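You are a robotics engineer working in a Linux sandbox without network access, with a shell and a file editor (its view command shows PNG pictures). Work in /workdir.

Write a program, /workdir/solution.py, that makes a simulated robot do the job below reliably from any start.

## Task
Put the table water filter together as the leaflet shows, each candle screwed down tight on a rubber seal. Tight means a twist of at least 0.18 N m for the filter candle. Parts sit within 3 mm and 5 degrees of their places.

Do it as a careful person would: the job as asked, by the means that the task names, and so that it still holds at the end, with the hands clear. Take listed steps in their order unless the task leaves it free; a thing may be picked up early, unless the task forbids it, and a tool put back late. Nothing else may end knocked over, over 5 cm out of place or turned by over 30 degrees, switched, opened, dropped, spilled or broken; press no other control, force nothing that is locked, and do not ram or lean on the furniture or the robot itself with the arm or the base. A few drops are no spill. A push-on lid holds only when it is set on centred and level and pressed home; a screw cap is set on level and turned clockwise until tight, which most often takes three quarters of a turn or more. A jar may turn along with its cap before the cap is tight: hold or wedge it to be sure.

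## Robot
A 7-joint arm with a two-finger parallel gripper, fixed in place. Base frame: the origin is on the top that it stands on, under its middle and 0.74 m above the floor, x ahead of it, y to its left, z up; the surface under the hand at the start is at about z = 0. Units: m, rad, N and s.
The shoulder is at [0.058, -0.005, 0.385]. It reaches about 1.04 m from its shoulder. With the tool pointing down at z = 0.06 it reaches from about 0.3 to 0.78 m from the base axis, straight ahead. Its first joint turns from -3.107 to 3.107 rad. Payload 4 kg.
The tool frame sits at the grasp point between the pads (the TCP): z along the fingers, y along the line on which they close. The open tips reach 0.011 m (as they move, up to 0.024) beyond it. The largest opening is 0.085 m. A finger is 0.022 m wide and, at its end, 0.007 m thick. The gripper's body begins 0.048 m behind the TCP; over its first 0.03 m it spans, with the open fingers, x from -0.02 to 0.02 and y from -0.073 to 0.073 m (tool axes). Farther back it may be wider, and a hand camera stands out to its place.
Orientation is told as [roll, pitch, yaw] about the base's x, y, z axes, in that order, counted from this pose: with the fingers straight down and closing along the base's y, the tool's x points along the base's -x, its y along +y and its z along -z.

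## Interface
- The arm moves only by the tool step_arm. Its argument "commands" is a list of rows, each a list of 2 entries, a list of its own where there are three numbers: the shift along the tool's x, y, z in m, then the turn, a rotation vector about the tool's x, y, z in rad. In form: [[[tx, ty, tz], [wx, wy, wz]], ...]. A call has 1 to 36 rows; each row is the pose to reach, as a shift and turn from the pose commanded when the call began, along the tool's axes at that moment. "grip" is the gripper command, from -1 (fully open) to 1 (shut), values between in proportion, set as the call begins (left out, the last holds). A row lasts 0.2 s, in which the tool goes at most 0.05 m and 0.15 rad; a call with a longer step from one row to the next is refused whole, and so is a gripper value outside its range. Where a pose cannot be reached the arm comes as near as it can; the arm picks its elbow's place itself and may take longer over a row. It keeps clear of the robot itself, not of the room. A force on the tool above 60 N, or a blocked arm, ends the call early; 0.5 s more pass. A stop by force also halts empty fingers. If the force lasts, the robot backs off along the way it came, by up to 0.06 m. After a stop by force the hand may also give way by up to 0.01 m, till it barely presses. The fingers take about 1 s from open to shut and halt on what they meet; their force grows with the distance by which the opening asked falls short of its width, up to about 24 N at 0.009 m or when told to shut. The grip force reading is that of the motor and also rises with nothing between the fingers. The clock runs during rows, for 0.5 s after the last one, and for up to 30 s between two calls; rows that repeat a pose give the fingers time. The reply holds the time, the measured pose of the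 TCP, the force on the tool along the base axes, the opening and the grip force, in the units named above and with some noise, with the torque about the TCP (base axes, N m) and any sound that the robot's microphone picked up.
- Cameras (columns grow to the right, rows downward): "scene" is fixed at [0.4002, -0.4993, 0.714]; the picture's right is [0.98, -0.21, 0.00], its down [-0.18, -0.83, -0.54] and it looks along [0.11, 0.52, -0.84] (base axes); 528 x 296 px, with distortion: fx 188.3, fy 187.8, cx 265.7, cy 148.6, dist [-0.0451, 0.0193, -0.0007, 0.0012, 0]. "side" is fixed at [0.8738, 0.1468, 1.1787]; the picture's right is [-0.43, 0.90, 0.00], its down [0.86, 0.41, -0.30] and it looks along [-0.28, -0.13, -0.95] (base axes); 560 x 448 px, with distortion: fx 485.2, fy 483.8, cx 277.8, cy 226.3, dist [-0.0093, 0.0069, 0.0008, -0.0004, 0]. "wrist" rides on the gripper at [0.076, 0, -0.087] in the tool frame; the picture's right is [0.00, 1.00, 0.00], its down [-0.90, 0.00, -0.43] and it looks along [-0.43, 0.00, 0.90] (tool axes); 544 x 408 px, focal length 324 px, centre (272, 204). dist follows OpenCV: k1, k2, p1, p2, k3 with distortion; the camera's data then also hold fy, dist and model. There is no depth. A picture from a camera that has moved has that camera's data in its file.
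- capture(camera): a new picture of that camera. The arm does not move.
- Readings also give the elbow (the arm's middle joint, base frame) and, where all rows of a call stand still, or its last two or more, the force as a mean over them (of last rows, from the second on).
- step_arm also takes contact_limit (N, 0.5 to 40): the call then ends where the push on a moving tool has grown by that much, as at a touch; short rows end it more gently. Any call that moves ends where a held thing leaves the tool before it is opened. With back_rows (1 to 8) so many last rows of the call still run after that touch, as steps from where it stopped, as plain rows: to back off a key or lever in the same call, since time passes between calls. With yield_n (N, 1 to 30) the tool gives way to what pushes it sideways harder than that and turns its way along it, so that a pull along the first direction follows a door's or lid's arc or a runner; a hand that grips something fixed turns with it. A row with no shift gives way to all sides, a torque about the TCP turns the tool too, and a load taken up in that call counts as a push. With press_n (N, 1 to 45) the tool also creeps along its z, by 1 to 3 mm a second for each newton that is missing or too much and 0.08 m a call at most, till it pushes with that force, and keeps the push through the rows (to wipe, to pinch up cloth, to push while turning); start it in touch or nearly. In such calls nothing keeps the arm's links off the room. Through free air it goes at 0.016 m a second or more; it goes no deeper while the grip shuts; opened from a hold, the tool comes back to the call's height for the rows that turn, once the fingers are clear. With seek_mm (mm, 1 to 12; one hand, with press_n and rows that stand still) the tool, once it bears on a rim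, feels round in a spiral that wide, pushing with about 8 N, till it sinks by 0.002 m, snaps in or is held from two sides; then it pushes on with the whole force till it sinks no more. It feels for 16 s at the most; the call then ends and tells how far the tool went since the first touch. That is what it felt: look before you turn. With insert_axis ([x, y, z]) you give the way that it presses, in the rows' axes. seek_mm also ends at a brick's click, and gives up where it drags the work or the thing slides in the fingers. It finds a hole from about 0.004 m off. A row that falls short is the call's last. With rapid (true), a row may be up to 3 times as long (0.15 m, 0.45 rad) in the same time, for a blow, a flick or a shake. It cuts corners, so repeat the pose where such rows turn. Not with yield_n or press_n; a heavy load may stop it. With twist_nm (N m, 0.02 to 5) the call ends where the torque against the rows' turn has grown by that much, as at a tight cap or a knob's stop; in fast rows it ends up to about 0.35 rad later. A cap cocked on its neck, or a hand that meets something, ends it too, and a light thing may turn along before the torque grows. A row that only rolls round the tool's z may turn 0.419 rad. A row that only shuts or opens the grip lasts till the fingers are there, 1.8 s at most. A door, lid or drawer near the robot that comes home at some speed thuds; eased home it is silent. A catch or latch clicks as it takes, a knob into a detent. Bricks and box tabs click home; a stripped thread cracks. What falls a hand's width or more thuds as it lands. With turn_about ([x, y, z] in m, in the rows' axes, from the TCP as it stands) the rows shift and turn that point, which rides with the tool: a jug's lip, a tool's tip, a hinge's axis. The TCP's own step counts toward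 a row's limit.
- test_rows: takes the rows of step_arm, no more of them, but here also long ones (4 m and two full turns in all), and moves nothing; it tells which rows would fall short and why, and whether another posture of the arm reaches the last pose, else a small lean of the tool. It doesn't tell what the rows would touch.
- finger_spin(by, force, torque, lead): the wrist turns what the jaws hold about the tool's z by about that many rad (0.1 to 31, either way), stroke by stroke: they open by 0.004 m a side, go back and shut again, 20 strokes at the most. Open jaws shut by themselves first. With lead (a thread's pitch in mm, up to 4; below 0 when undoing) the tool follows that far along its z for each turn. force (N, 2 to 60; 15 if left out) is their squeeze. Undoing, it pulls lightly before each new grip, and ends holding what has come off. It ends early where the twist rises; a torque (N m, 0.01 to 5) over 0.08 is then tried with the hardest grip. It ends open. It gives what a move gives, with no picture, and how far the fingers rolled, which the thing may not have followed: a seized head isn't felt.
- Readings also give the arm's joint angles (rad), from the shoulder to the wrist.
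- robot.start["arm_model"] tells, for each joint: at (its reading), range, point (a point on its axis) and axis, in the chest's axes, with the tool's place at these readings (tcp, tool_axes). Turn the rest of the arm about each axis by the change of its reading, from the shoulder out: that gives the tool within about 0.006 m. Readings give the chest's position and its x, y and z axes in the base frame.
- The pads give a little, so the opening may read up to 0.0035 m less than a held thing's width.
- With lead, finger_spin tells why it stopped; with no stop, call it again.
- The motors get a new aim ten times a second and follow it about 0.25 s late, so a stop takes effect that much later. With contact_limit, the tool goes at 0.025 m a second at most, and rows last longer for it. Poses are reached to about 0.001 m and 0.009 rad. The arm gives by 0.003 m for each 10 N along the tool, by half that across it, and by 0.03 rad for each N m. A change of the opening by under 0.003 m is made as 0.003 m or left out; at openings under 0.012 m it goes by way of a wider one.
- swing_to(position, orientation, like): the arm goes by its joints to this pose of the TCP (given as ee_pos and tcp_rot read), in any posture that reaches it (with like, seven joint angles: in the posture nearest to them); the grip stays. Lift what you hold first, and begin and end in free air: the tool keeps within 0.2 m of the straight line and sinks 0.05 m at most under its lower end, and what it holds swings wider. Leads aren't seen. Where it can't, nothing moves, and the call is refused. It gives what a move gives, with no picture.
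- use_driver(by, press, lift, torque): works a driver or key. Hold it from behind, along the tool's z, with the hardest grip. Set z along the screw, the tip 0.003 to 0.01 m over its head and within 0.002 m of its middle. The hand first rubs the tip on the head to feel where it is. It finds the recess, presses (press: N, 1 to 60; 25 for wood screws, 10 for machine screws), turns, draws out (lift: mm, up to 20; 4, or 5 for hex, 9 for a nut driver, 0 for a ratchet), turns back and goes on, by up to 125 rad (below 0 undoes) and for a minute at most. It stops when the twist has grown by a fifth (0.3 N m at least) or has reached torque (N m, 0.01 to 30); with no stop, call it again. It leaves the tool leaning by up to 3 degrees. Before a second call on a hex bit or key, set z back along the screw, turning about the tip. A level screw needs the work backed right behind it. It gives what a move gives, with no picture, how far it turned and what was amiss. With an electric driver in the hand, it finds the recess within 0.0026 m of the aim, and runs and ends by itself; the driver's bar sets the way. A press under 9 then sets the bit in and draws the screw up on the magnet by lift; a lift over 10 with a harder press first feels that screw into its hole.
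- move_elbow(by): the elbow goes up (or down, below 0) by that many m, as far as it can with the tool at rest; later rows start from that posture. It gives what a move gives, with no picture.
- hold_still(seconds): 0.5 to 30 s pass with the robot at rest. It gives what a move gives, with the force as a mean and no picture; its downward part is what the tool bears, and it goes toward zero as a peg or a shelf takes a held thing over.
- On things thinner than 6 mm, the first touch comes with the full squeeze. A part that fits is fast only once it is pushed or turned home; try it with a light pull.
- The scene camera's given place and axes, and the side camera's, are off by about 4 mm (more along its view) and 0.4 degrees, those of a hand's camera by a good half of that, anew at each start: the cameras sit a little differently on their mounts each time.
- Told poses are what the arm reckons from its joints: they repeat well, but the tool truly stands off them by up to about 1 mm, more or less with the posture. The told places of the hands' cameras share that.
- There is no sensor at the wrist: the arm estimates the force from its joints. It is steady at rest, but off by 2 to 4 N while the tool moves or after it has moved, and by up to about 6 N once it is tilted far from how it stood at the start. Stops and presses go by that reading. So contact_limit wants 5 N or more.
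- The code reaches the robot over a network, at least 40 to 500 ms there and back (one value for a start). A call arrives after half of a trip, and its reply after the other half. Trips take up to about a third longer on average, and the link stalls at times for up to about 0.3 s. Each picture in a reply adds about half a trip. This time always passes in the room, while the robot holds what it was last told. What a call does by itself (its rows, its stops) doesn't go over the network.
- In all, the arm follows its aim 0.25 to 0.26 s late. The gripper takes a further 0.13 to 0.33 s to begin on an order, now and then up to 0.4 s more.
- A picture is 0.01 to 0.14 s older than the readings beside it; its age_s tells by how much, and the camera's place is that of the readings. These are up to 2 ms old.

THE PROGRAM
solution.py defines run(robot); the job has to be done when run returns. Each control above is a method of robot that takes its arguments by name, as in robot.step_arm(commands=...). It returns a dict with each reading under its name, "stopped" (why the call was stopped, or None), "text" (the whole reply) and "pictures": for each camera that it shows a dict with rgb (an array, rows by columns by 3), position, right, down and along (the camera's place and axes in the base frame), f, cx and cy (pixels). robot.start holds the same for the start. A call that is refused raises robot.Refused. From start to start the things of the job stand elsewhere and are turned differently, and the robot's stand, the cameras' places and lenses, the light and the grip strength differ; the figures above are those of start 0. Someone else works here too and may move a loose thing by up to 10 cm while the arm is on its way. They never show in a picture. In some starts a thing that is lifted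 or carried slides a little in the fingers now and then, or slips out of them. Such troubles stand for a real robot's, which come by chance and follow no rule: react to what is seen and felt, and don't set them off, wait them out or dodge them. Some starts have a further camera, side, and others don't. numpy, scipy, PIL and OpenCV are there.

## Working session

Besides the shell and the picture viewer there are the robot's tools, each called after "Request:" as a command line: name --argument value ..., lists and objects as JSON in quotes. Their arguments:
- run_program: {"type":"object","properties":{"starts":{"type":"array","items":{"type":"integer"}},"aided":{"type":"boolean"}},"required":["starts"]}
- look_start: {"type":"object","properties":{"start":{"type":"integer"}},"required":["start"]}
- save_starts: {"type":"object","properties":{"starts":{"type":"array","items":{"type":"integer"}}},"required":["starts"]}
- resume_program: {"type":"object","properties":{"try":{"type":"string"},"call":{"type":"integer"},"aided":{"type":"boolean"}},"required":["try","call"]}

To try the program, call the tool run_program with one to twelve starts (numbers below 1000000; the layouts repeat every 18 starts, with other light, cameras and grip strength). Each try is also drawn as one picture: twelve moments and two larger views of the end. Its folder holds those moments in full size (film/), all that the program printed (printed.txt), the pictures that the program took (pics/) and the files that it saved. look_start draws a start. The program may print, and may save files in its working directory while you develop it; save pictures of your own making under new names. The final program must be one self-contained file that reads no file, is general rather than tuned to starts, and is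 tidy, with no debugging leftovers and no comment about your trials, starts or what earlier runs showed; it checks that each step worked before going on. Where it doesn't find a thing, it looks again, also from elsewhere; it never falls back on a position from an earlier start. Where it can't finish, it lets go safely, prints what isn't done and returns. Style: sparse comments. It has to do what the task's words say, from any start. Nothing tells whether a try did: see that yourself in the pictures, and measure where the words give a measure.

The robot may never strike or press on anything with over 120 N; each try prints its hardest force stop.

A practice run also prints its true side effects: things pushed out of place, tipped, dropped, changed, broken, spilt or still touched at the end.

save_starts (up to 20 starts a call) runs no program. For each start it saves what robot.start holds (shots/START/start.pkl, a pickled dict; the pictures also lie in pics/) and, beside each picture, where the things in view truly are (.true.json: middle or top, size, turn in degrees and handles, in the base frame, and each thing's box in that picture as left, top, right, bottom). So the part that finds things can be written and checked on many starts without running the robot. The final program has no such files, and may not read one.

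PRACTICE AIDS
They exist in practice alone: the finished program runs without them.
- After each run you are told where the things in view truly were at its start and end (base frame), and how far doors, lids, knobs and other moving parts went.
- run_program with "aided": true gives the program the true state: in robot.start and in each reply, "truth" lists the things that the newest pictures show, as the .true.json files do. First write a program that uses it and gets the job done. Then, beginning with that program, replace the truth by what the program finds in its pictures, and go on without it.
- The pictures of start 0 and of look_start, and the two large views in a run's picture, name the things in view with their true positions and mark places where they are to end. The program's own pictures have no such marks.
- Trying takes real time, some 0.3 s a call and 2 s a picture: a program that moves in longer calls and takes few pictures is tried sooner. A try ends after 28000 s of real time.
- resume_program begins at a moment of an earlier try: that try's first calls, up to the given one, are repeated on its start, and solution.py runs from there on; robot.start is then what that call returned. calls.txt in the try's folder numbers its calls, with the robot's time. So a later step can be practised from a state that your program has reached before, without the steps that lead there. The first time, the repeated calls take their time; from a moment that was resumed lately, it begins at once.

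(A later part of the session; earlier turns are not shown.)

```bash
cd /workdir && cat src/d_job.py
```

```text
# ---------------------------------------------------------------- the job

# Places of the hand's camera over the table: x, y, z, heading and tilt in degrees.
OVERVIEW = [(0.30, 0.30, 0.60, 70, -10), (0.62, 0.25, 0.62, 30, 0), (0.68, -0.18, 0.62, -20, 0),
            (0.36, -0.28, 0.62, -60, -6), (0.42, 0.0, 0.60, 0, -15)]
CLOSER = [(0.17, 0.40, 0.50, 90, -18), (0.45, 0.45, 0.52, 45, -5), (0.55, 0.08, 0.52, 0, -15),
          (0.85, 0.0, 0.52, 0, 10), (0.58, -0.36, 0.55, -40, -5), (0.20, -0.38, 0.52, -85, -15)]
# Looks at the studs that tell how the camera sits: wrist angle, height, shift along the tool's x and y.
CALIBRATION = [(2.1, 0.245, -0.02, 0.03), (0.7, 0.33, 0.02, -0.05), (-0.7, 0.245, -0.02, -0.03), (-2.1, 0.28, 0.0, 0.04)]
# Height of a part's foot where it can first touch on the way down, and where it has to get to.
LANDING = {'seal': (0.120, 0.1165), 'candle': (0.120, 0.1165), 'drum': (0.107, 0.1025),
           'strainer': (0.222, 0.2065), 'lid': (0.225, 0.2205)}
STROKE = 6.0
ATTEMPTS = 10


class Job:
    def __init__(self, robot):
        self.arm = Arm(robot)
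        self.eye = Eye(self.arm)
        self.planner = Planner(self.arm)
        self.crock = self.leaflet = self.held = self.table = None
        self.loose, self.fitted = [], []
        self.on_seat = False

    # -------- what is where

    def blocks(self, *skip):
        things = self.loose + [self.leaflet]
        if self.crock and self.crock not in skip:
            things += [self.crock] + [t.carried_by(self.crock.p, self.crock.R) for t in self.fitted]
        return STAND + [b for t in things if t and t not in skip for b in t.blocks()]

    def lying_about(self, kind):
        return [t for t in self.loose if t.kind == kind]

    def done(self, kind):
        return sum(t.kind == kind for t in self.fitted)

    def due(self, kind):
        return COUNT[kind] - self.done(kind) - bool(self.held and self.held.kind == kind)

    def note(self, view, kind, on_crock=False):
        """Brings the list of loose things of a kind up to date with a picture."""
        known = self.lying_about(kind)
        taken = [t.carried_by(self.crock.p, self.crock.R) for t in self.fitted if t.kind == kind]
        floors = {0.0, on_crock * (DECK if COUNT[kind] > 1 else SEAT[kind])} | {t.floor for t in known}
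        found = [t for floor in floors for t in view.find(kind, floor, [k for k in known if k.floor == floor])
                 if all(length(t.middle - other.middle) > 0.012 for other in taken)
                 and (not floor or length((t.middle - self.crock.p)[:2]) < RADIUS['crock'])]
        unseen = [t for t in known if all(length(t.middle - f.middle) > 0.03 for f in found)]
        unseen.sort(key=lambda t: view.shows(t, self.blocks(t)))
        self.loose = [t for t in self.loose if t.kind != kind] + (found + unseen)[:self.due(kind)]
        return [t for t in found if t in self.loose]

    def note_all(self, view, but=None):
        view.ignore(self.leaflet)
        for kind in SEAT:
            if kind != but and self.due(kind):
                self.note(view, kind)

    def note_crock(self, view):
        """Finds the crock, by the uppermost part on it; tells whether that is in the picture."""
        top = self.fitted[-1].kind if self.fitted else None
        if top in ('drum', 'strainer', 'lid'):
            hint = self.fitted[-1].carried_by(self.crock.p, self.crock.R)
            found = next((Thing('crock', t.p * [1, 1, 0], self.crock.R) for t in view.find(top, SEAT[top], [hint])), None)
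        else:
            found = view.find_crock(self.crock, self.done('candle'))
        self.crock = found or self.crock
        return bool(found)

    def views(self, viewpoints):
        for x, y, z, pan, tilt in viewpoints:
            R = about('z', np.radians(pan + 180)) @ DOWN @ about('y', np.radians(tilt) + CAMERA_PITCH)
            try:
                self.travel(np.array([x, y, z]) - R @ CAMERA, R, None if self.held else WIDEST)
            except Setback:
                continue
            yield self.eye.look(self.held)

    def survey(self):
        arm = self.arm
        arm.line(np.r_[arm.p[:2], max(arm.p[2], 0.44)], opening=WIDEST)
        views = list(self.views(OVERVIEW if arm.q[0] > 0 else OVERVIEW[-2::-1] + OVERVIEW[-1:]))
        self.eye.balance(views)
        self.leaflet = find_leaflet(views)
        for view in views:
            self.note_all(view)
            self.note_crock(view)
        for view in self.views(CLOSER if not self.complete() else []):
            views.append(view)
            self.leaflet = self.leaflet or find_leaflet(views)
            self.note_all(view)
            self.note_crock(view)
            if self.complete():
                break
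        if not self.crock:
            raise Setback('the crock is not to be seen')
        self.table = Delaunay([t.middle[:2] for t in self.loose + [self.crock]] + [[0.05, 0.1], [0.05, -0.1]])

    def complete(self):
        return self.crock and self.leaflet and all(len(self.lying_about(k)) == self.due(k) for k in SEAT)

    def search(self, kind, place):
        """Looks for a missing part: down on a place, then from ever farther off; tells whether all are found."""
        way = (place - self.arm.model.shoulder)[:2]
        tilt = np.clip(length(way) - 0.6, -0.3, 0.2)
        above = (*(place[:2] - 0.45 * tilt * unit(way)), 0.47, np.degrees(heading(way)), np.degrees(tilt))
        for view in self.views([above] + sorted(OVERVIEW + CLOSER, key=lambda v: length(place[:2] - v[:2]))):
            self.note_all(view, but=kind)
            self.note(view, kind, on_crock=True)
            if len(self.lying_about(kind)) == self.due(kind):
                return True
        return False

    def looking_down(self, target, wrist, height, x=0.0, y=0.0):
        R = about('z', heading(target - self.arm.model.shoulder) + np.pi + wrist) @ DOWN
        return np.r_[target[:2], height] + R @ [x, y, 0], R

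    def over_crock(self):
        """Looks at the crock from above, and for the crock where it has gone."""
        height = 0.2 + max([0.12] + [t.p[2] + HEIGHT[t.kind] for t in self.fitted])
        for _ in range(2):
            self.travel(*self.looking_down(self.crock.p, 0.0, height), opening=None if self.held else WIDEST)
            if self.note_crock(self.eye.look(self.held)):
                return
            if not any(self.note_crock(view) for view in self.views(OVERVIEW[::-1] + CLOSER)):
                break
        raise Setback('the crock is not to be seen')

    def calibrate(self):
        views = []
        for look in CALIBRATION if self.arm.q[6] > 0 else CALIBRATION[::-1]:
            self.travel(*self.looking_down(self.crock.p, *look), opening=WIDEST)
            views.append(self.eye.look())
            if not self.note_crock(views[-1]):
                self.over_crock()
                raise Setback('the crock has moved')
        self.crock = self.eye.calibrate(views, self.crock)

    # -------- moving

    def balls(self):
        balls = hand_balls(self.arm.width)
        return np.vstack([balls, self.held.balls()]) if self.held else balls

    def moved(self, done):
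        if self.held and ('left the tool' in self.arm.stopped or abs(self.arm.width - GRIP[self.held.kind][2]) > 0.012):
            self.check_hold()
        if not done:
            raise Setback(self.arm.stopped)

    def travel(self, p, R, opening=None):
        if opening and abs(opening - self.arm.opening) > 0.002:
            self.arm.grip(opening)
        *vias, goal = self.planner.route(p, R, self.balls(), self.blocks())
        for q in vias:
            self.moved(self.arm.swing(q))
        self.moved(self.arm.swing(goal, (p, R)))

    def rise(self, way=HOVER * UP):
        """Goes up from a thing; the first stretch is straight up."""
        goal = self.arm.p + way
        shares = np.array([0.06, 0.14, 0.3, 0.53, 0.77, 1.0])[:, None]
        points = self.arm.p + shares * way * np.where(shares < 0.1, UP, 1)
        done = self.arm.follow(points, np.tile(self.arm.R, (len(points), 1, 1)))
        self.moved(done or not self.held and self.arm.line(goal))

    def get_clear(self):
        lowest = (self.arm.p + self.balls()[:, :3] @ self.arm.R.T)[:, 2].min()
        over_crock = self.crock and length((self.arm.p - self.crock.p)[:2]) < 0.16
        missing = (0.27 if over_crock else HOVER) - lowest
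        if missing > 0.01:
            self.arm.line(self.arm.p + way_up(self.arm.R[None], 'seal')[0] * missing / HOVER)

    # -------- picking up and putting down

    def check_hold(self):
        """Sees how the thing lies in the hand by now; returns the picture."""
        arm, kind = self.arm, self.held.kind
        if arm.squeeze < 2.5 or arm.width < GRIP[kind][2] - (0.002 if kind == 'drum' else 0.006):
            self.held, place = None, arm.p
            arm.grip(GRIP[kind][0])
            self.get_clear()
            self.search(kind, place)
            raise Setback(f'the {kind} is not in the hand')
        view = self.eye.look(self.held)
        held = view.in_hand(self.held)
        if held is None:
            raise Setback(f'the {kind} lies oddly in the hand')
        print('in hand', kind, view.support, np.round((held.middle - self.held.middle) * 1e3, 1), np.round(np.degrees(rotvec(held.R @ self.held.R.T)), 1))
        self.held = held
        return view

    def best_grasp(self, kind):
        if not self.lying_about(kind):
            self.search(kind, self.crock.p)
        if not self.lying_about(kind):
            raise Setback(f'no {kind} is to be seen')
        grasps = [self.planner.grasp(t, self.blocks(t)) for t in self.lying_about(kind)]
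        return min(grasps, key=lambda g: g.cost - 10 * bool(g.thing.floor))

    def follow_thing(self, grasp, view):
        """Moves a grasp along with its thing; tells whether that is still about where it was."""
        old = grasp.thing
        found = [t for t in self.note(view, old.kind) if length(t.middle - old.middle) < 0.008
                 and t.R[:, 2] @ old.R[:, 2] > 0.985]
        if not found:
            self.loose = [t for t in self.loose if t is not old]
            return False
        p, R = grasp.pose()
        grasp.thing = new = found[0]
        if new.upright:
            grasp.p, grasp.R = (p - old.p) @ new.R, new.R.T @ R
        return True

    def approach(self, grasp):
        """Goes down to a thing, looking on the way; returns it as last seen, or None where it has moved."""
        arm, thing = self.arm, grasp.thing
        view = self.eye.look()
        self.note_all(view, but=thing.kind)
        for height in (0.04 if thing.upright else 0.055, 0.0):
            if not self.follow_thing(grasp, view):
                return None
            p, R = grasp.pose()
            goal = p + height / HOVER * grasp.away
            if arm.touch(goal, R, force=12 if height else 8) and length(arm.p - goal) > 0.003:
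                self.planner.failed.append((p, R))
                print(f'Setback: the hand met something by the {thing.kind}')
                return None
            view = self.eye.look()
        thing, support = view.settle(grasp.thing, 0.003)
        print('bottom', thing.kind, support, np.round((thing.middle - grasp.thing.middle) * 1e3, 1))
        # The camera now looks along a lying candle and cannot tell its distance.
        aside = length(np.cross(thing.middle - grasp.thing.middle, unit(thing.middle - view.origin)))
        if support > 0.4 and aside < 0.005:
            return thing if thing.upright else grasp.thing

    def pick(self, grasp):
        """Takes a thing up; tells whether that worked."""
        arm, kind = self.arm, grasp.thing.kind
        p, R = grasp.pose()
        self.travel(p + grasp.away, R, grasp.opening)
        thing = self.approach(grasp)
        if thing:
            arm.grip(GRIP[kind][1])
            if abs(arm.width - GRIP[kind][2]) < 0.004:
                self.loose.remove(grasp.thing)
                self.held = centred(thing.seen_from(arm.p, arm.R))
                self.rise(grasp.away)
                self.check_hold()
                return True
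            self.planner.failed.append((p, R))
            arm.grip(grasp.opening)
        arm.line(p + grasp.away, stride=0.02)
        self.loose = [t for t in self.loose if t is not grasp.thing]
        self.search(kind, grasp.thing.middle)
        return False

    def tool_for(self, place):
        """The tool pose that brings the held thing to a place, with as little roll as may be."""
        R = place.R @ self.held.R.T
        return place.p - R @ self.held.p, R

    def let_go(self, way):
        self.arm.grip(GRIP[self.held.kind][0])
        self.held = None
        self.rise(way)

    def set_down(self, upright=True, keep_clear=()):
        arm, kind = self.arm, self.held.kind
        place = self.planner.spot(self.held, self.table, self.blocks() + list(keep_clear), self.crock.p, upright)
        p, R = self.tool_for(place)
        away = way_up(R[None], kind)[0]
        self.travel(p + away, R)
        try:
            self.check_hold()
        except Setback:
            if not self.held:
                raise
        p, R = self.tool_for(place)
        self.moved(arm.line(p + away * 0.03 / HOVER, R, stride=0.02))
        arm.touch(p + away * 0.01 / HOVER) or arm.touch(p - 0.005 * UP, force=6)
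        self.let_go(away)
        self.loose.append(place)
        self.note(self.eye.look(), kind)

    def make_room(self, thing):
        """Moves the part aside that keeps the hand from a thing."""
        for other in sorted(self.loose, key=lambda t: length(t.middle - thing.middle)):
            if other is not thing and np.isfinite(self.planner.grasp(thing, self.blocks(thing, other)).cost):
                grasp = self.planner.grasp(other, self.blocks(other))
                if np.isfinite(grasp.cost):
                    if self.pick(grasp):
                        self.set_down(grasp.then != 'lay', other.blocks() + [block(thing.middle, 0.12, 0.05)])
                    return
        raise Setback(f'the hand cannot get at the {thing.kind}')

    def fetch(self, kind):
        """Gets a part into the hand, upright and in a grip that it can be fitted with."""
        for _ in range(10):
            grasp = self.best_grasp(kind)
            if not np.isfinite(grasp.cost):
                self.make_room(grasp.thing)
            elif self.pick(grasp):
                if grasp.then == 'mount':
                    return
                self.set_down(grasp.then == 'stand')
        raise Setback(f'the {kind} could not be taken up')

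    # -------- fitting

    def seat(self, kind, height):
        """Where the next part of a kind belongs."""
        return np.r_[self.crock.place(STUDS[self.done(kind)] if COUNT[kind] > 1 else np.zeros(3))[:2], height]

    def land(self):
        """Brings the held part over its seat and lowers it till it sits there."""
        arm, kind = self.arm, self.held.kind
        first, home = LANDING[kind]
        frames = self.crock.R @ about('z', np.array([-np.pi / 2, np.pi / 2]) if kind == 'strainer' else YAWS)
        places = np.tile(self.seat(kind, first), (len(frames), 1))
        cost = self.planner.putting(self.held, places, frames, self.blocks(self.crock), HOVER * UP)
        if not np.isfinite(cost.min()):
            raise Setback(f'the {kind} cannot be brought to its seat in this grip')
        frame = frames[np.argmin(cost)]

        def over(gap):
            return self.tool_for(Thing(kind, self.seat(kind, first + gap), frame))

        self.travel(*over(0.11 if kind in ('candle', 'drum') else 0.07))
        view, before = self.check_hold(), self.crock
        if COUNT[kind] > 1 and not self.note_crock(view):
            self.over_crock()
            raise Setback('the crock has moved')
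        if length(self.crock.p - before.p) > 0.005:
            self.moved(arm.line(*over(arm.p[2] - over(0)[0][2])))
        self.moved(not arm.touch(*over(0.03), force=10))
        self.check_hold()
        self.moved(not arm.touch(*over(0.008), force=10))
        p, R = over(0)
        met = arm.touch(p + (home - first - 0.008) * UP, force=8 if kind == 'candle' else 6)
        foot = first + arm.p[2] - p[2]
        print('landed', kind, foot, met)
        self.moved(True)
        if foot > home or not met and kind != 'seal':
            self.rise()
            raise Setback(f'the {kind} did not find its seat')

    def looks_at_seat(self, kind):
        """Pictures of a part on its seat: from where the hand is, then from other sides."""
        yield self.eye.look()
        for wrist in (0.0, 1.5, -1.5):
            self.travel(*self.looking_down(self.seat(kind, 0), wrist, SEAT[kind] + HEIGHT[kind] + 0.12), opening=WIDEST)
            yield self.eye.look()

    def lost(self, kind):
        self.on_seat = False
        self.search(kind, self.crock.p)
        return Setback(f'the {kind} is not on its seat')

    def confirm(self, kind):
        """Checks in a picture that the part sits in its place, and counts it as fitted."""
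        seat = Thing(kind, self.seat(kind, SEAT[kind]))
        for view in self.looks_at_seat(kind):
            found, support = view.settle(seat, 0.003)
            print('confirm', kind, round(support, 2), np.round((found.p - seat.p) * 1e3, 1))
            if support > 0.5 and length(found.p - seat.p) < 0.003:
                break
        else:
            raise self.lost(kind)
        self.fitted.append(seat.seen_from(self.crock.p, self.crock.R))
        self.on_seat, before = False, self.crock
        self.note_crock(view)
        if COUNT[kind] == 1:
            self.crock = Thing('crock', (self.crock.p + before.p) / 2, before.R)

    def push_seal(self):
        """Pushes the seal down its stud with a finger on either side."""
        arm = self.arm
        for view in self.looks_at_seat('seal'):
            self.note_crock(view)
            hints = [Thing('seal', self.seat('seal', z)) for z in (0.116, 0.108, DECK)]
            if any(support > 0.55 and length(t.p - hint.p) < 0.005 for hint in hints for t, support in [view.settle(hint, 0.004)]):
                break
        else:
            raise self.lost('seal')
        R, bottom = plumb(arm.R), self.seat('seal', DECK + HEIGHT['seal'] + tip_reach(0.018))
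        arm.line(bottom + 0.05 * UP, R, opening=0.018, rest=4)
        arm.touch(bottom + 0.02 * UP, R)
        home = False
        for force in (25, 40):
            arm.touch(bottom - 0.00045 * force * UP, force=force)
            home = arm.p[2] < bottom[2] + 0.0015
            if home:
                break
        print('pushed', force, arm.p[2] - bottom[2])
        arm.line(bottom + 0.03 * UP) or arm.line(bottom + 0.03 * UP)
        arm.line(bottom + 0.1 * UP, opening=0.06, rest=2)
        if not home:
            raise Setback('the seal is not pushed home')

    def screw_down(self):
        """Turns the candle on its stud, stroke by stroke, till it is tight; returns the angle."""
        arm, turned, room = self.arm, 0.0, STROKE / 2 + self.arm.q[6]
        for _ in range(30):
            if room < 0.2:
                arm.grip(0.058)
                arm.line(self.seat('candle', arm.p[2]), plumb(arm.R))
                room -= arm.roll(-STROKE / 2, 0.15)
                room -= arm.roll(room - STROKE, 0.15)
                arm.grip(0.0)
            brisk = turned < 17.6
            angle = min(room, min(17.8 - turned, STROKE / 2) if brisk else 1.7)
            rolled = arm.roll(angle, 0.15 if brisk else 0.05, PITCH * angle / (2 * np.pi), twist_nm=0.28 if brisk else 0.2)
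            turned, room = turned + rolled, room - rolled
            if arm.stopped and self.tighten():
                return turned
            if turned > 28:
                break
        return None

    def tighten(self):
        """Goes on in small steps; one reading of the twist is too noisy to go by."""
        felt = [0.0] * 3
        while len(felt) < 7 or len(felt) < 13 and np.mean(felt[-2:]) > 0.12:
            self.arm.step([[[0, 0, 0], [0, 0, 0.035]]] * 2)
            felt.append(self.arm.twist)
            if np.mean(felt[-2:]) > 0.35 or np.mean(felt[-4:]) > 0.24:
                return True
        return False

    def screw_on(self):
        turned = self.screw_down()
        print('turned', turned)
        if turned is None:
            self.rise()
            raise Setback('the candle does not take the thread')

    def fit(self, kind):
        if not self.on_seat:
            if not self.held:
                self.fetch(kind)
            self.land()
            if kind == 'candle':
                self.screw_on()
            self.on_seat = True
            self.let_go((0.07 if kind == 'seal' else HOVER) * UP)
        if kind == 'seal':
            self.push_seal()
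        self.confirm(kind)

    def insist(self, step, *args):
        for attempt in range(ATTEMPTS):
            try:
                if self.held and attempt % 2 == 0:
                    self.set_down(self.held.carried_by(self.arm.p, self.arm.R).upright)
                    self.over_crock()
                return step(*args)
            except (Setback, self.arm.robot.Refused) as setback:
                print(f'Setback: {setback}')
                self.get_clear()
        raise Setback('too many setbacks')

    def assemble(self):
        self.insist(self.survey)
        self.insist(self.calibrate)
        for kind in SEAT:
            for _ in range(COUNT[kind]):
                self.insist(self.fit, kind)

    def withdraw(self):
        if self.held:
            try:
                self.set_down(self.held.carried_by(self.arm.p, self.arm.R).upright)
            except (Setback, self.arm.robot.Refused):
                self.arm.touch(self.arm.p * [1, 1, 0], force=6)
                self.held = None
                self.arm.grip(WIDEST)
        self.get_clear()


def run(robot):
    job = Job(robot)
    try:
        job.assemble()
        print('The filter is put together.')
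    except Setback as setback:
        left = [f'{kind} ({COUNT[kind] - job.done(kind)})' for kind in SEAT if job.done(kind) < COUNT[kind]]
        print(f'Stopped: {setback}. Not fitted: {", ".join(left)}.')
    job.withdraw()
```

```bash
cd /workdir && cat dev/log.py; cat dev/sum.py; cat dev/ev.py; cat dev/leaf.py; cat dev/chain.py; cat dev/shw.py; ls dev runs | head -120
```

```text
# ---- dev: logging
import pickle, time, sys, traceback
_F=open('log.txt','w',buffering=1); _print=print
def print(*a):
    _print(*a,file=_F)
    if str(a[0]).startswith(('Setback','Stopped','The filter')): _print(*a)
SHOTS=[]; _T0=time.time(); _JOB=[None]
def _who(skip=('step','follow','line','read','_who','wrap_','moved','run_through','touch','settle','call','<genexpr>','<listcomp>')):
    f=sys._getframe(2); out=[]
    while f and len(out)<3:
        if f.f_code.co_name not in skip: out.append(f.f_code.co_name)
        f=f.f_back
    return '<'.join(out)
class Spy:
    def __init__(s,r): s.r=r; s.start=r.start; s.Refused=r.Refused; s.last=r.start; s.n=0
    def call(s,name,**k):
        s.n+=1; L=s.last=getattr(s.r,name)(**k)
        extra=' | '.join(l for l in L['text'].split('\n') if l.split(':')[0] not in ('time','ee_pos','tcp_rot','wrist_force','torque','width','gripper_force','joint angles','elbow','chest position','chest axes','mean force','joints allow a turn about the tool\'s z of'))
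        print(f"{s.n:3d} t{L['time']:.0f}/{time.time()-_T0:.0f} {_who()} n{len(k.get('commands',[]))} p{L['ee_pos']} q{np.round(L['joint angles'],2).tolist()} F{L['wrist_force']} Tz{L['torque'][2]} w{L['width']} g{L['gripper_force']} {extra[:200]}".replace(', ',' '))
        return L
    def step_arm(s,**k): return s.call('step_arm',**k)
    def swing_to(s,**k): return s.call('swing_to',**k)
    def hold_still(s,**k): return s.call('hold_still',**k)
    def capture(s,**k):
        s.n+=1; r=s.r.capture(**k); j=_JOB[0]; pic=dict(r['pictures'][k['camera']])
        tt=lambda t:None if t is None else (t.kind,t.p,t.R)
        pic['rgb']=cv2.imencode('.png',pic['rgb'])[1]
        SHOTS.append(dict(n=s.n,who=_who(),pic=pic,p=j.arm.p,R=j.arm.R,width=j.arm.width,held=tt(j.held),fitted=[tt(t) for t in j.fitted],crock=tt(j.crock),leaflet=tt(j.leaflet),loose=[tt(t) for t in j.loose],mount=getattr(j.eye,'mount',None),truth=r.get('truth')))
        print(f'{s.n:3d} picture {len(SHOTS)-1} {_who()}')
        return r
_init=Job.__init__
def _init2(s,r): _init(s,r); _JOB[0]=s
Job.__init__=_init2
_run=run
def run(robot):
    try: (globals().get('dev_run') or _run)(Spy(robot))
    except Exception: traceback.print_exc(file=sys.stdout)
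    finally: pickle.dump(SHOTS,open('shots.pkl','wb'))
import sys,glob,re
for d in sorted(glob.glob('/workdir/runs/'+sys.argv[1]+'*/log.txt')):
    L=open(d).read().split('\n'); f=lambda k:[l.split() for l in L if l.startswith(k)]
    t=[l for l in L if re.match(r' *\d+ t\d+',l)][-1].split()[1]
    print(d.split('/')[-2],t,'land',' '.join(f"{l[1][:2]}{float(l[2])*1e3:.1f}" for l in f('landed')),'| turn',' '.join(l[1][:4] for l in f('turned')),'| push',' '.join(f"{l[1]}:{float(l[2])*1e3:.1f}" for l in f('pushed')),'| conf min',min([float(l[2]) for l in f('confirm')] or [0]),len(f('confirm')),'| picks',len(f('bottom')),'searches',sum('picture' in l and 'search' in l for l in L),'swingsplit',sum('swing<swing' in l for l in L))
import sys; sys.path.insert(0,'/workdir/dev')
from db import *
from lay import to_thing as _tt
import types,time,collections
exec(open('/workdir/src/a_base.py').read()); exec(open('/workdir/src/b_vision.py').read())
def to_thing(t):
    a=_tt(t); return Thing(a.kind,a.p,a.R)
def th(t): return None if t is None else Thing(*t)
def arm_of(s): return types.SimpleNamespace(p=s['p'],R=s['R'],width=s['width'])
def tint0(S):
    e=Eye(None); e.balance([View(s['pic'],arm_of(s),np.ones(3),np.zeros(6)) for s in S[:5]]); return e.tint
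def draw(v,things,k=2,col=(255,255,0),im=None,in_hand=False):
    if im is None: im=cv2.resize(v.picture['rgb'],None,fx=k,fy=k,interpolation=cv2.INTER_CUBIC)
    for t in things:
        for o in v.outlines(t)+(HOLES if t.kind=='crock' else []):
            P,n,off,_=v.edges(t,o,.001,v.past_fingers); u=v.project(P)[0]
            for a,nn,d in zip(u,n,off):
                cv2.circle(im,tuple(np.round((a+.5)*k-.5).astype(int).tolist()),1,col if abs(d)<1.2 else (255,0,255),-1)
    return im
def prep(run,cal=(11,12,13,14),verbose=False):
    S=load(run); tint=tint0(S); e=Eye(None)
    idx=[i for i,s in enumerate(S) if 'calibrate' in s['who']][-4:]
    V=[View(S[i]['pic'],arm_of(S[i]),tint,np.zeros(6)) for i in idx]
    c=None
    for v in V: c=v.find_crock(c) or c
    c=e.calibrate(V,c)
    TT={}
    for s in S:
        for t in s['truth'] or []:
            if t['name'].split()[-1] in('crock','leaflet'): TT.setdefault(t['name'].split()[-1],to_thing(t))
    if verbose:
        r=e.result; n=len(r.fun)-6
        print(run,'n',n//2,'rms',np.round(np.sqrt((r.fun[:n]**2).mean()),2),'mount',np.round(e.mount*1e3,1),'crock err',np.round((c.p-TT['crock'].p)[:2]*1e3,1),np.round(np.degrees(wrap(heading(c.R[:,0])-heading(TT['crock'].R[:,0]))),1),end=' ')
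    return S,tint,e.mount,c,TT
def truths(s,TT):
    T=[to_thing(t) for t in s['truth']]
    return T+[t for k,t in TT.items() if all(o.kind!=k for o in T)]
def view(s,tint,mount): return View(s['pic'],arm_of(s),tint,mount,th(s['held']))
exec(open('/workdir/dev/ev.py').read())
import glob
np.set_printoptions(suppress=True,precision=2,linewidth=200)
def cands(views):
    def paper(points):
        return sum(view.sample('paper', points) for view in views)
    x, y = combinations(np.arange(-0.4, 1.1, 0.025), np.arange(-0.9, 0.9, 0.025))
    places = np.c_[x, y, np.zeros(len(x))]
    places = places[np.argsort(-paper(places + 0.14 * UP))[:500], None, None]
    frames = about('z', np.radians(np.arange(0, 360, 7.5)))
    inside = sheet(np.linspace(-0.9, 0.9, 6), (0.08, 0.35, 0.65, 0.92))
    outside = np.vstack([sheet((-1.12, 1.12), (0.1, 0.37, 0.63, 0.9)), sheet(np.linspace(-0.9, 0.9, 6), (-0.09, 1.09))])
    score = paper(places + inside @ frames.mT).mean(-1) - np.maximum(0, paper(places + outside @ frames.mT)).mean(-1)
    best = np.unravel_index(np.argsort(-score, axis=None)[:10], score.shape)
    return [(score[i,k],)+view.settle(Thing('leaflet', places[i, 0, 0], frames[k]), 0.025) for i, k in zip(*best) for view in views]
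for d in sorted(glob.glob('/workdir/runs/01[4-9]*/shots.pkl')):
    run=d.split('/')[-2]; S=load(run); tint=tint0(S); V=[View(s['pic'],arm_of(s),tint,np.zeros(6)) for s in S[:5]]
    T=[to_thing(t) for s in S for t in s['truth'] or [] if 'leaf' in t['name']]
    C=cands(V); sc,l,sup=max(C,key=lambda c:c[2])
    print(run,'score',round(C[0][0],2),round(sc,2),'sup',round(sup,2),l.p[:2],round(np.degrees(heading(l.R[:,0]))),'err',T and (round(length(l.p-T[0].p),3),round(np.degrees(wrap(heading(l.R[:,0])-heading(T[0].R[:,0]))))),'base in leaflet frame',Thing('x',np.zeros(3)).seen_from(l.p,l.R).p[:2])
exec(open('/workdir/dev/ev.py').read()); exec(open('/workdir/src/c_plan.py').read())
np.set_printoptions(suppress=True,precision=1,linewidth=200)
import glob
stats=collections.defaultdict(list)
for d in [d for a in sys.argv[1].split(',') for d in sorted(glob.glob('/workdir/runs/'+a+'*/shots.pkl'))]:
    run=d.split('/')[-2]; S=load(run); tint=tint0(S); h=None
    for i,s in enumerate(S):
        if s['held'] is None: h=None; continue
        k=s['held'][0]; m=s['mount']
        if h is None:
            s0=S[i-1]; L=min([th(x) for x in s0['loose'] if x[0]==k],key=lambda t:length(t.middle-s0['p']))
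            t,sup=view(s0,tint,m).settle(L,0.003)
            h=centred((t if t.upright else L).seen_from(s0['p'],s0['R']))
        v=View(s['pic'],arm_of(s),tint,m,h); g=v.in_hand(h)
        T=[(to_thing(t),t) for t in s['truth'] or [] if t['name'].endswith(k)]
        t,raw=min(T,key=lambda t:length(t[0].middle-s['p']),default=(None,None))
        if t is None: continue
        inh=length(t.seen_from(s['p'],s['R']).middle-h.middle)<0.02
        if not inh or not g:
            print(run[-2:],i,k,'in hand truly',inh,'fit',bool(g),round(v.support,2)); continue
        w=g.carried_by(s['p'],s['R']); e=(w.middle-t.middle)@v.hanging*1e3; tl=np.degrees(np.arccos(np.clip(w.R[2,2],-1,1)))-raw['tilt']
        stats[k].append([*e,tl,v.support])
        if length(e)>2.2 or abs(tl)>2: print(run[-2:],i,k,s['who'].split('<')[2],'err',e,'tilt err',round(tl,1),raw['tilt'],round(v.support,2))
        h=g
np.set_printoptions(precision=2)
for k,a in stats.items(): a=np.array(a); print(k,len(a),'mean',a.mean(0),'sd',a.std(0),'min support',a[:,4].min().round(2))
exec(open('/workdir/dev/ev.py').read())
ims=[]
for a in sys.argv[2:]:
    run,idx=a.split(':'); S=load(run); tint=tint0(S)
    for i in eval('['+idx+']'):
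        s=S[i]; v=View(s['pic'],arm_of(s),tint,s['mount'],th(s['held'])); h=th(s['held'])
        T=[h.carried_by(s['p'],s['R'])] if h else [min([th(x) for x in s['loose']],key=lambda t:length(t.middle-s['p']))]
        ims.append((f"{run[-2:]} {i} {s['who'].split('<')[1]}",draw(v,T,1)))
c=int(sys.argv[1]); w=min(544,1900//c); __import__('sheet').sheet(ims,c,w,w*3//4,'/tmp/a.png')
dev:
aid.py
build.py
chain.py
data.py
db.py
ed.py
ev.py
evall.py
geo.py
inh.py
k0.py
landerr.py
lay.py
leaf.py
log.py
meas.py
meas2.py
mix.py
onc.py
ov.py
rel.py
sheet.py
showfail.py
shw.py
slides.py
sum.py
tour.py
x0.py
x1.py
x2.py
x3.py
x4.py
x5.py
x6.py
x7.py
xh.py
xh2.py
xh3.py

runs:
002_start0
003_start0
004_start0
005_start0
006_start0
007_start0
008_start0
009_start0
010_start0
011_start0
012_start0
013_start0
014_start19
014_start27
014_start29
015_start18
015_start20
015_start21
015_start22
015_start23
015_start24
015_start25
015_start26
016_start28
016_start30
016_start31
016_start32
016_start33
016_start34
016_start35
017_start18
017_start20
017_start22
017_start26
018_start19
018_start21
018_start22
018_start23
018_start24
018_start25
018_start27
018_start28
```

View /workdir/start0/pics/000_side.png

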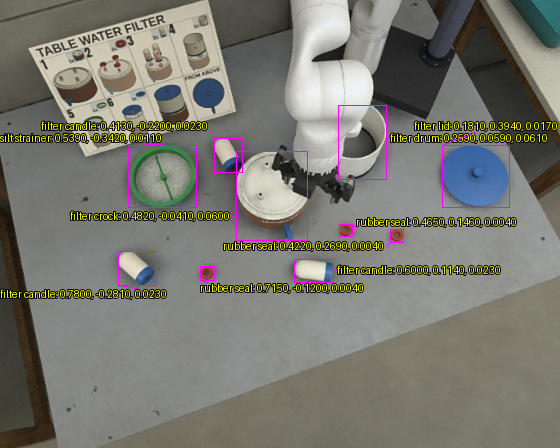

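```bash
cd /workdir && grep -n -A70 "landed candle" runs/018_start19/log.txt | grep -v picture | cut -c1-210 | head -60
```

```text
200:landed candle 0.11499949543562793 True
201-166 t317/267 step_arm<roll<screw_down n20 p[0.5305 -0.044 0.1895] q[-0.05 0.64 0.07 1.71 -0.06 0.8 -0.22] F[1.3 1.8 1.4] Tz-0.03 w0.0449 g30.5 stopped in row 3: the torque grew by the amount asked; the comm
202-167 t318/269 step_arm<tighten<screw_down n2 p[0.5305 -0.044 0.1895] q[-0.05 0.64 0.08 1.71 -0.07 0.8 -0.24] F[1.5 1.4 1.1] Tz-0.08 w0.0449 g30.5 
203-168 t319/270 step_arm<tighten<screw_down n2 p[0.5305 -0.044 0.1895] q[-0.04 0.64 0.09 1.71 -0.08 0.8 -0.27] F[1.9 1.9 1.4] Tz0.13 w0.0449 g30.1 
204-169 t320/272 step_arm<tighten<screw_down n2 p[0.5305 -0.044 0.1895] q[-0.04 0.64 0.1 1.71 -0.08 0.8 -0.3] F[2.3 1.2 1.9] Tz-0.06 w0.0449 g30.0 
205-170 t321/274 step_arm<tighten<screw_down n2 p[0.5305 -0.044 0.1895] q[-0.03 0.64 0.11 1.71 -0.09 0.8 -0.33] F[2.3 0.3 2.8] Tz-0.02 w0.0449 g30.5 
206-171 t326/282 step_arm<roll<screw_down n19 p[0.5308 -0.0438 0.1885] q[0.41 0.77 0.83 1.73 -0.68 0.97 -2.53] F[-1.3 -0.7 -1.0] Tz-0.06 w0.0449 g29.9 
207-172 t327/284 step_arm<grip<screw_down n1 p[0.5308 -0.0438 0.1885] q[0.41 0.77 0.83 1.73 -0.68 0.97 -2.53] F[-1.5 -0.1 1.5] Tz-0.27 w0.0583 g0.1 
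208-173 t328/284 step_arm<screw_down<screw_on n1 p[0.5297 -0.0446 0.1884] q[0.43 0.77 0.84 1.75 -0.68 0.94 -2.53] F[-1.2 1.2 1.5] Tz0.0 w0.0583 g0.1 
209-174 t333/287 step_arm<roll<screw_down n20 p[0.5297 -0.0442 0.1886] q[-0.07 0.64 0.04 1.73 -0.02 0.77 -0.1] F[0.9 0.9 -0.7] Tz-0.11 w0.0583 g0.1 
210-175 t338/290 step_arm<roll<screw_down n21 p[0.5301 -0.044 0.1888] q[-0.56 0.79 -0.76 1.7 0.67 0.93 2.31] F[0.5 0.5 2.4] Tz-0.08 w0.0583 g0.0 
211-176 t340/292 step_arm<grip<screw_down n1 p[0.53 -0.0439 0.1886] q[-0.56 0.79 -0.76 1.7 0.67 0.93 2.31] F[0.4 0.3 2.7] Tz-0.02 w0.046 g30.6 
212-177 t344/300 step_arm<roll<screw_down n20 p[0.5308 -0.0442 0.1877] q[-0.08 0.64 0.04 1.73 -0.04 0.77 -0.09] F[2.5 1.6 1.7] Tz0.0 w0.046 g30.1 
213-178 t349/308 step_arm<roll<screw_down n20 p[0.5301 -0.0437 0.1869] q[0.43 0.78 0.85 1.74 -0.7 0.95 -2.52] F[0.6 -0.8 0.7] Tz-0.25 w0.046 g30.3 
214-179 t350/309 step_arm<grip<screw_down n1 p[0.53 -0.0437 0.1869] q[0.43 0.78 0.85 1.74 -0.7 0.95 -2.52] F[0.6 -1.0 0.7] Tz-0.2 w0.0581 g0.0 
215-180 t351/310 step_arm<screw_down<screw_on n1 p[0.5302 -0.0445 0.1867] q[0.42 0.77 0.84 1.75 -0.7 0.94 -2.5] F[0.2 -1.4 1.5] Tz-0.08 w0.0581 g0.0 
216-181 t356/313 step_arm<roll<screw_down n20 p[0.53 -0.0441 0.187] q[-0.07 0.64 0.04 1.73 -0.04 0.77 -0.08] F[0.6 1.1 0.6] Tz0.02 w0.0581 g0.2 
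217-182 t360/316 step_arm<roll<screw_down n20 p[0.5302 -0.0449 0.187] q[-0.57 0.79 -0.76 1.71 0.66 0.92 2.32] F[0.0 -0.9 1.9] Tz0.02 w0.0581 g0.2 
218-183 t362/318 step_arm<grip<screw_down n1 p[0.5302 -0.0448 0.1868] q[-0.56 0.79 -0.76 1.71 0.66 0.91 2.31] F[0.2 -0.4 2.6] Tz0.18 w0.0449 g29.9 
219-184 t367/327 step_arm<roll<screw_down n20 p[0.5303 -0.0433 0.1859] q[-0.06 0.64 0.05 1.73 -0.04 0.77 -0.1] F[-0.5 5.1 2.1] Tz-0.12 w0.0449 g30.0 
220-185 t371/334 step_arm<roll<screw_down n20 p[0.5311 -0.0437 0.1852] q[0.16 0.67 0.39 1.73 -0.34 0.81 -1.08] F[-0.5 2.4 0.8] Tz-0.02 w0.0449 g30.2 stopped in row 9: the torque grew by the amount asked; the co
221-186 t372/336 step_arm<tighten<screw_down n2 p[0.5311 -0.0438 0.1852] q[0.16 0.67 0.4 1.73 -0.34 0.82 -1.1] F[-1.5 1.4 1.5] Tz-0.16 w0.0449 g30.3 
222-187 t373/338 step_arm<tighten<screw_down n2 p[0.5311 -0.0438 0.1852] q[0.17 0.67 0.41 1.73 -0.35 0.82 -1.13] F[-0.7 0.6 1.4] Tz-0.08 w0.0449 g30.9 
223-188 t374/340 step_arm<tighten<screw_down n2 p[0.5311 -0.0438 0.1852] q[0.17 0.67 0.42 1.73 -0.36 0.82 -1.16] F[0.5 1.0 2.9] Tz-0.1 w0.0449 g30.3 
224-189 t375/342 step_arm<tighten<screw_down n2 p[0.5311 -0.0438 0.1852] q[0.18 0.68 0.43 1.73 -0.37 0.82 -1.18] F[0.6 1.2 2.4] Tz-0.05 w0.0449 g30.4 
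225-190 t378/347 step_arm<roll<screw_down n12 p[0.5307 -0.0443 0.1847] q[0.44 0.8 0.88 1.74 -0.74 0.98 -2.63] F[-1.5 -1.6 0.5] Tz-0.15 w0.0449 g30.4 
226-191 t380/349 step_arm<grip<screw_down n1 p[0.531 -0.0438 0.1846] q[0.45 0.79 0.88 1.74 -0.74 0.97 -2.63] F[0.0 2.0 0.6] Tz-0.09 w0.0581 g0.0 
227-192 t381/349 step_arm<screw_down<screw_on n1 p[0.5296 -0.044 0.1848] q[0.45 0.79 0.88 1.75 -0.74 0.96 -2.63] F[0.6 2.0 0.8] Tz-0.14 w0.0581 g0.1 
228-193 t385/352 step_arm<roll<screw_down n20 p[0.5298 -0.0444 0.1847] q[-0.04 0.65 0.09 1.73 -0.08 0.77 -0.2] F[0.8 -0.4 0.2] Tz0.01 w0.0581 g0.1 
229-194 t390/355 step_arm<roll<screw_down n21 p[0.5295 -0.0438 0.1846] q[-0.54 0.78 -0.72 1.7 0.63 0.9 2.2] F[1.3 0.6 2.0] Tz0.06 w0.0581 g0.1 
230-195 t392/357 step_arm<grip<screw_down n1 p[0.5299 -0.0436 0.1854] q[-0.54 0.78 -0.72 1.7 0.63 0.91 2.2] F[0.9 0.1 4.8] Tz-0.32 w0.0451 g30.7 
231-196 t394/360 step_arm<roll<screw_down n19 p[0.53 -0.0434 0.1853] q[-0.5 0.75 -0.64 1.7 0.56 0.87 1.95] F[0.3 0.2 1.2] Tz-0.06 w0.0451 g30.3 stopped in row 3: the torque grew by the amount asked; the command
232-197 t395/362 step_arm<tighten<screw_down n2 p[0.5301 -0.0434 0.1853] q[-0.49 0.75 -0.63 1.71 0.55 0.87 1.92] F[0.7 0.0 2.4] Tz0.15 w0.0451 g30.3 
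233-198 t396/364 step_arm<tighten<screw_down n2 p[0.5301 -0.0434 0.1853] q[-0.49 0.75 -0.62 1.71 0.54 0.87 1.89] F[0.5 -0.1 1.0] Tz-0.09 w0.0451 g30.4 
234-199 t397/366 step_arm<tighten<screw_down n2 p[0.5301 -0.0434 0.1853] q[-0.48 0.74 -0.61 1.71 0.53 0.87 1.86] F[-0.5 -0.1 2.3] Tz-0.21 w0.0451 g30.1 
235-200 t398/368 step_arm<tighten<screw_down n2 p[0.5301 -0.0434 0.1853] q[-0.48 0.74 -0.61 1.71 0.52 0.86 1.84] F[-0.7 0.2 0.4] Tz-0.04 w0.0451 g29.8 
236-201 t402/376 step_arm<roll<screw_down n17 p[0.5312 -0.0443 0.1846] q[-0.06 0.65 0.06 1.72 -0.06 0.77 -0.12] F[2.8 0.9 0.4] Tz0.01 w0.0451 g30.1 
237-202 t406/384 step_arm<roll<screw_down n34 p[0.5308 -0.0447 0.1844] q[0.08 0.65 0.26 1.73 -0.23 0.78 -0.7] F[1.9 1.0 3.4] Tz-0.57 w0.0451 g30.5 stopped in row 16: the torque grew by the amount asked; the com
238-203 t407/387 step_arm<tighten<screw_down n2 p[0.5308 -0.0447 0.1844] q[0.08 0.65 0.27 1.73 -0.23 0.78 -0.71] F[0.0 0.3 2.6] Tz0.32 w0.0451 g30.3 
239-204 t408/389 step_arm<tighten<screw_down n2 p[0.5308 -0.0447 0.1844] q[0.08 0.66 0.28 1.73 -0.24 0.78 -0.74] F[2.6 0.8 1.4] Tz0.51 w0.0451 g30.3 
240-turned 18.54765920804879
241-205 t410/391 step_arm<grip<let_go n1 p[0.5308 -0.0447 0.1843] q[0.09 0.66 0.28 1.73 -0.24 0.78 -0.75] F[1.1 1.0 1.4] Tz-0.11 w0.0664 g0.1 
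242-206 t411/392 step_arm<rise<let_go n6 p[0.5303 -0.0449 0.3251] q[0.13 0.46 0.34 1.55 -0.16 1.16 -0.82] F[-0.5 0.4 -1.9] Tz0.06 w0.0664 g0.0 
244-confirm candle 1.0 [0.  0.2 0. ]
245-208 t417/396 swing_to<swing<travel n0 p[0.3478 -0.1466 0.1741] q[0.08 0.69 -0.01 2.12 0.8 0.9 0.7] F[-1.3 -0.1 1.3] Tz0.16 w0.0664 g0.0 
247-210 t423/401 step_arm<approach<pick n23 p[0.3245 -0.171 0.0884] q[0.1 0.92 0.1 2.18 1.0 0.64 0.46] F[-0.4 -0.4 1.6] Tz-0.01 w0.0664 g0.0 
249-212 t427/404 step_arm<approach<pick n15 p[0.3106 -0.1889 0.033] q[0.14 1.09 0.23 2.19 1.16 0.46 0.28] F[-1.2 1.1 2.5] Tz-0.11 w0.0664 g0.1 
251-bottom candle 0.6363636363636364 [-0. -1.  0.]
252-214 t430/406 step_arm<grip<pick n1 p[0.3108 -0.1889 0.0334] q[0.14 1.09 0.23 2.19 1.16 0.46 0.28] F[-0.6 0.6 2.2] Tz-0.02 w0.0451 g29.9 
253-215 t431/409 step_arm<rise<pick n6 p[0.3479 -0.145 0.1744] q[0.08 0.69 -0.01 2.11 0.78 0.9 0.71] F[-0.1 -0.1 -1.1] Tz-0.1 w0.0451 g30.5 
255-in hand candle 0.92 [-1.5 -0.4  1.8] [-0.1 -2.1 -0.1]
256-217 t433/412 swing_to<swing<travel n0 p[0.3465 -0.1454 0.2402] q[0.08 0.52 -0.01 2.08 0.7 1.05 0.87] F[0.3 -0.6 -1.6] Tz-0.21 w0.0451 g30.3 
257-218 t440/419 swing_to<swing<travel n0 p[0.3794 -0.3196 0.2401] q[-1.16 1.02 -0.03 1.16 -0.53 1.74 2.57] F[2.2 2.8 -0.3] Tz-0.03 w0.0451 g30.2 
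258-219 t441/421 swing_to<swing<travel n0 p[0.3793 -0.3198 0.1859] q[-1.16 1.11 -0.03 1.17 -0.52 1.66 2.62] F[0.2 2.0 0.6] Tz-0.18 w0.0451 g30.0 
260-in hand candle 0.9387755102040817 [-0.1  0.8 -0.3] [ 0.1 -0.1  0.1]
261-221 t444/424 step_arm<set_down<fetch n7 p[0.3928 -0.2646 0.0765] q[-1.12 1.25 -0.07 1.31 -0.53 1.39 2.71] F[0.7 2.3 -1.6] Tz0.02 w0.0451 g29.8 
262-222 t446/426 step_arm<set_down<fetch n6 p[0.3952 -0.2559 0.0569] q[-1.11 1.28 -0.06 1.31 -0.55 1.35 2.73] F[1.0 0.9 1.1] Tz-0.09 w0.0451 g30.5 
263-223 t448/429 step_arm<set_down<fetch n5 p[0.3966 -0.2518 0.0458] q[-1.1 1.3 -0.07 1.31 -0.55 1.33 2.74] F[1.3 1.8 2.8] Tz-0.17 w0.0451 g30.5 stopped in row 5: the force on the tool changed by as much as was
264-224 t449/430 step_arm<grip<let_go n1 p[0.3966 -0.2518 0.0458] q[-1.1 1.3 -0.07 1.31 -0.55 1.33 2.74] F[1.5 2.1 2.4] Tz-0.18 w0.0664 g0.1 
265-225 t452/431 step_arm<rise<let_go n6 p[0.3785 -0.3207 0.1855] q[-1.17 1.12 -0.05 1.16 -0.51 1.66 2.61] F[0.2 3.0 -0.2] Tz-0.25 w0.0664 g0.1 
```

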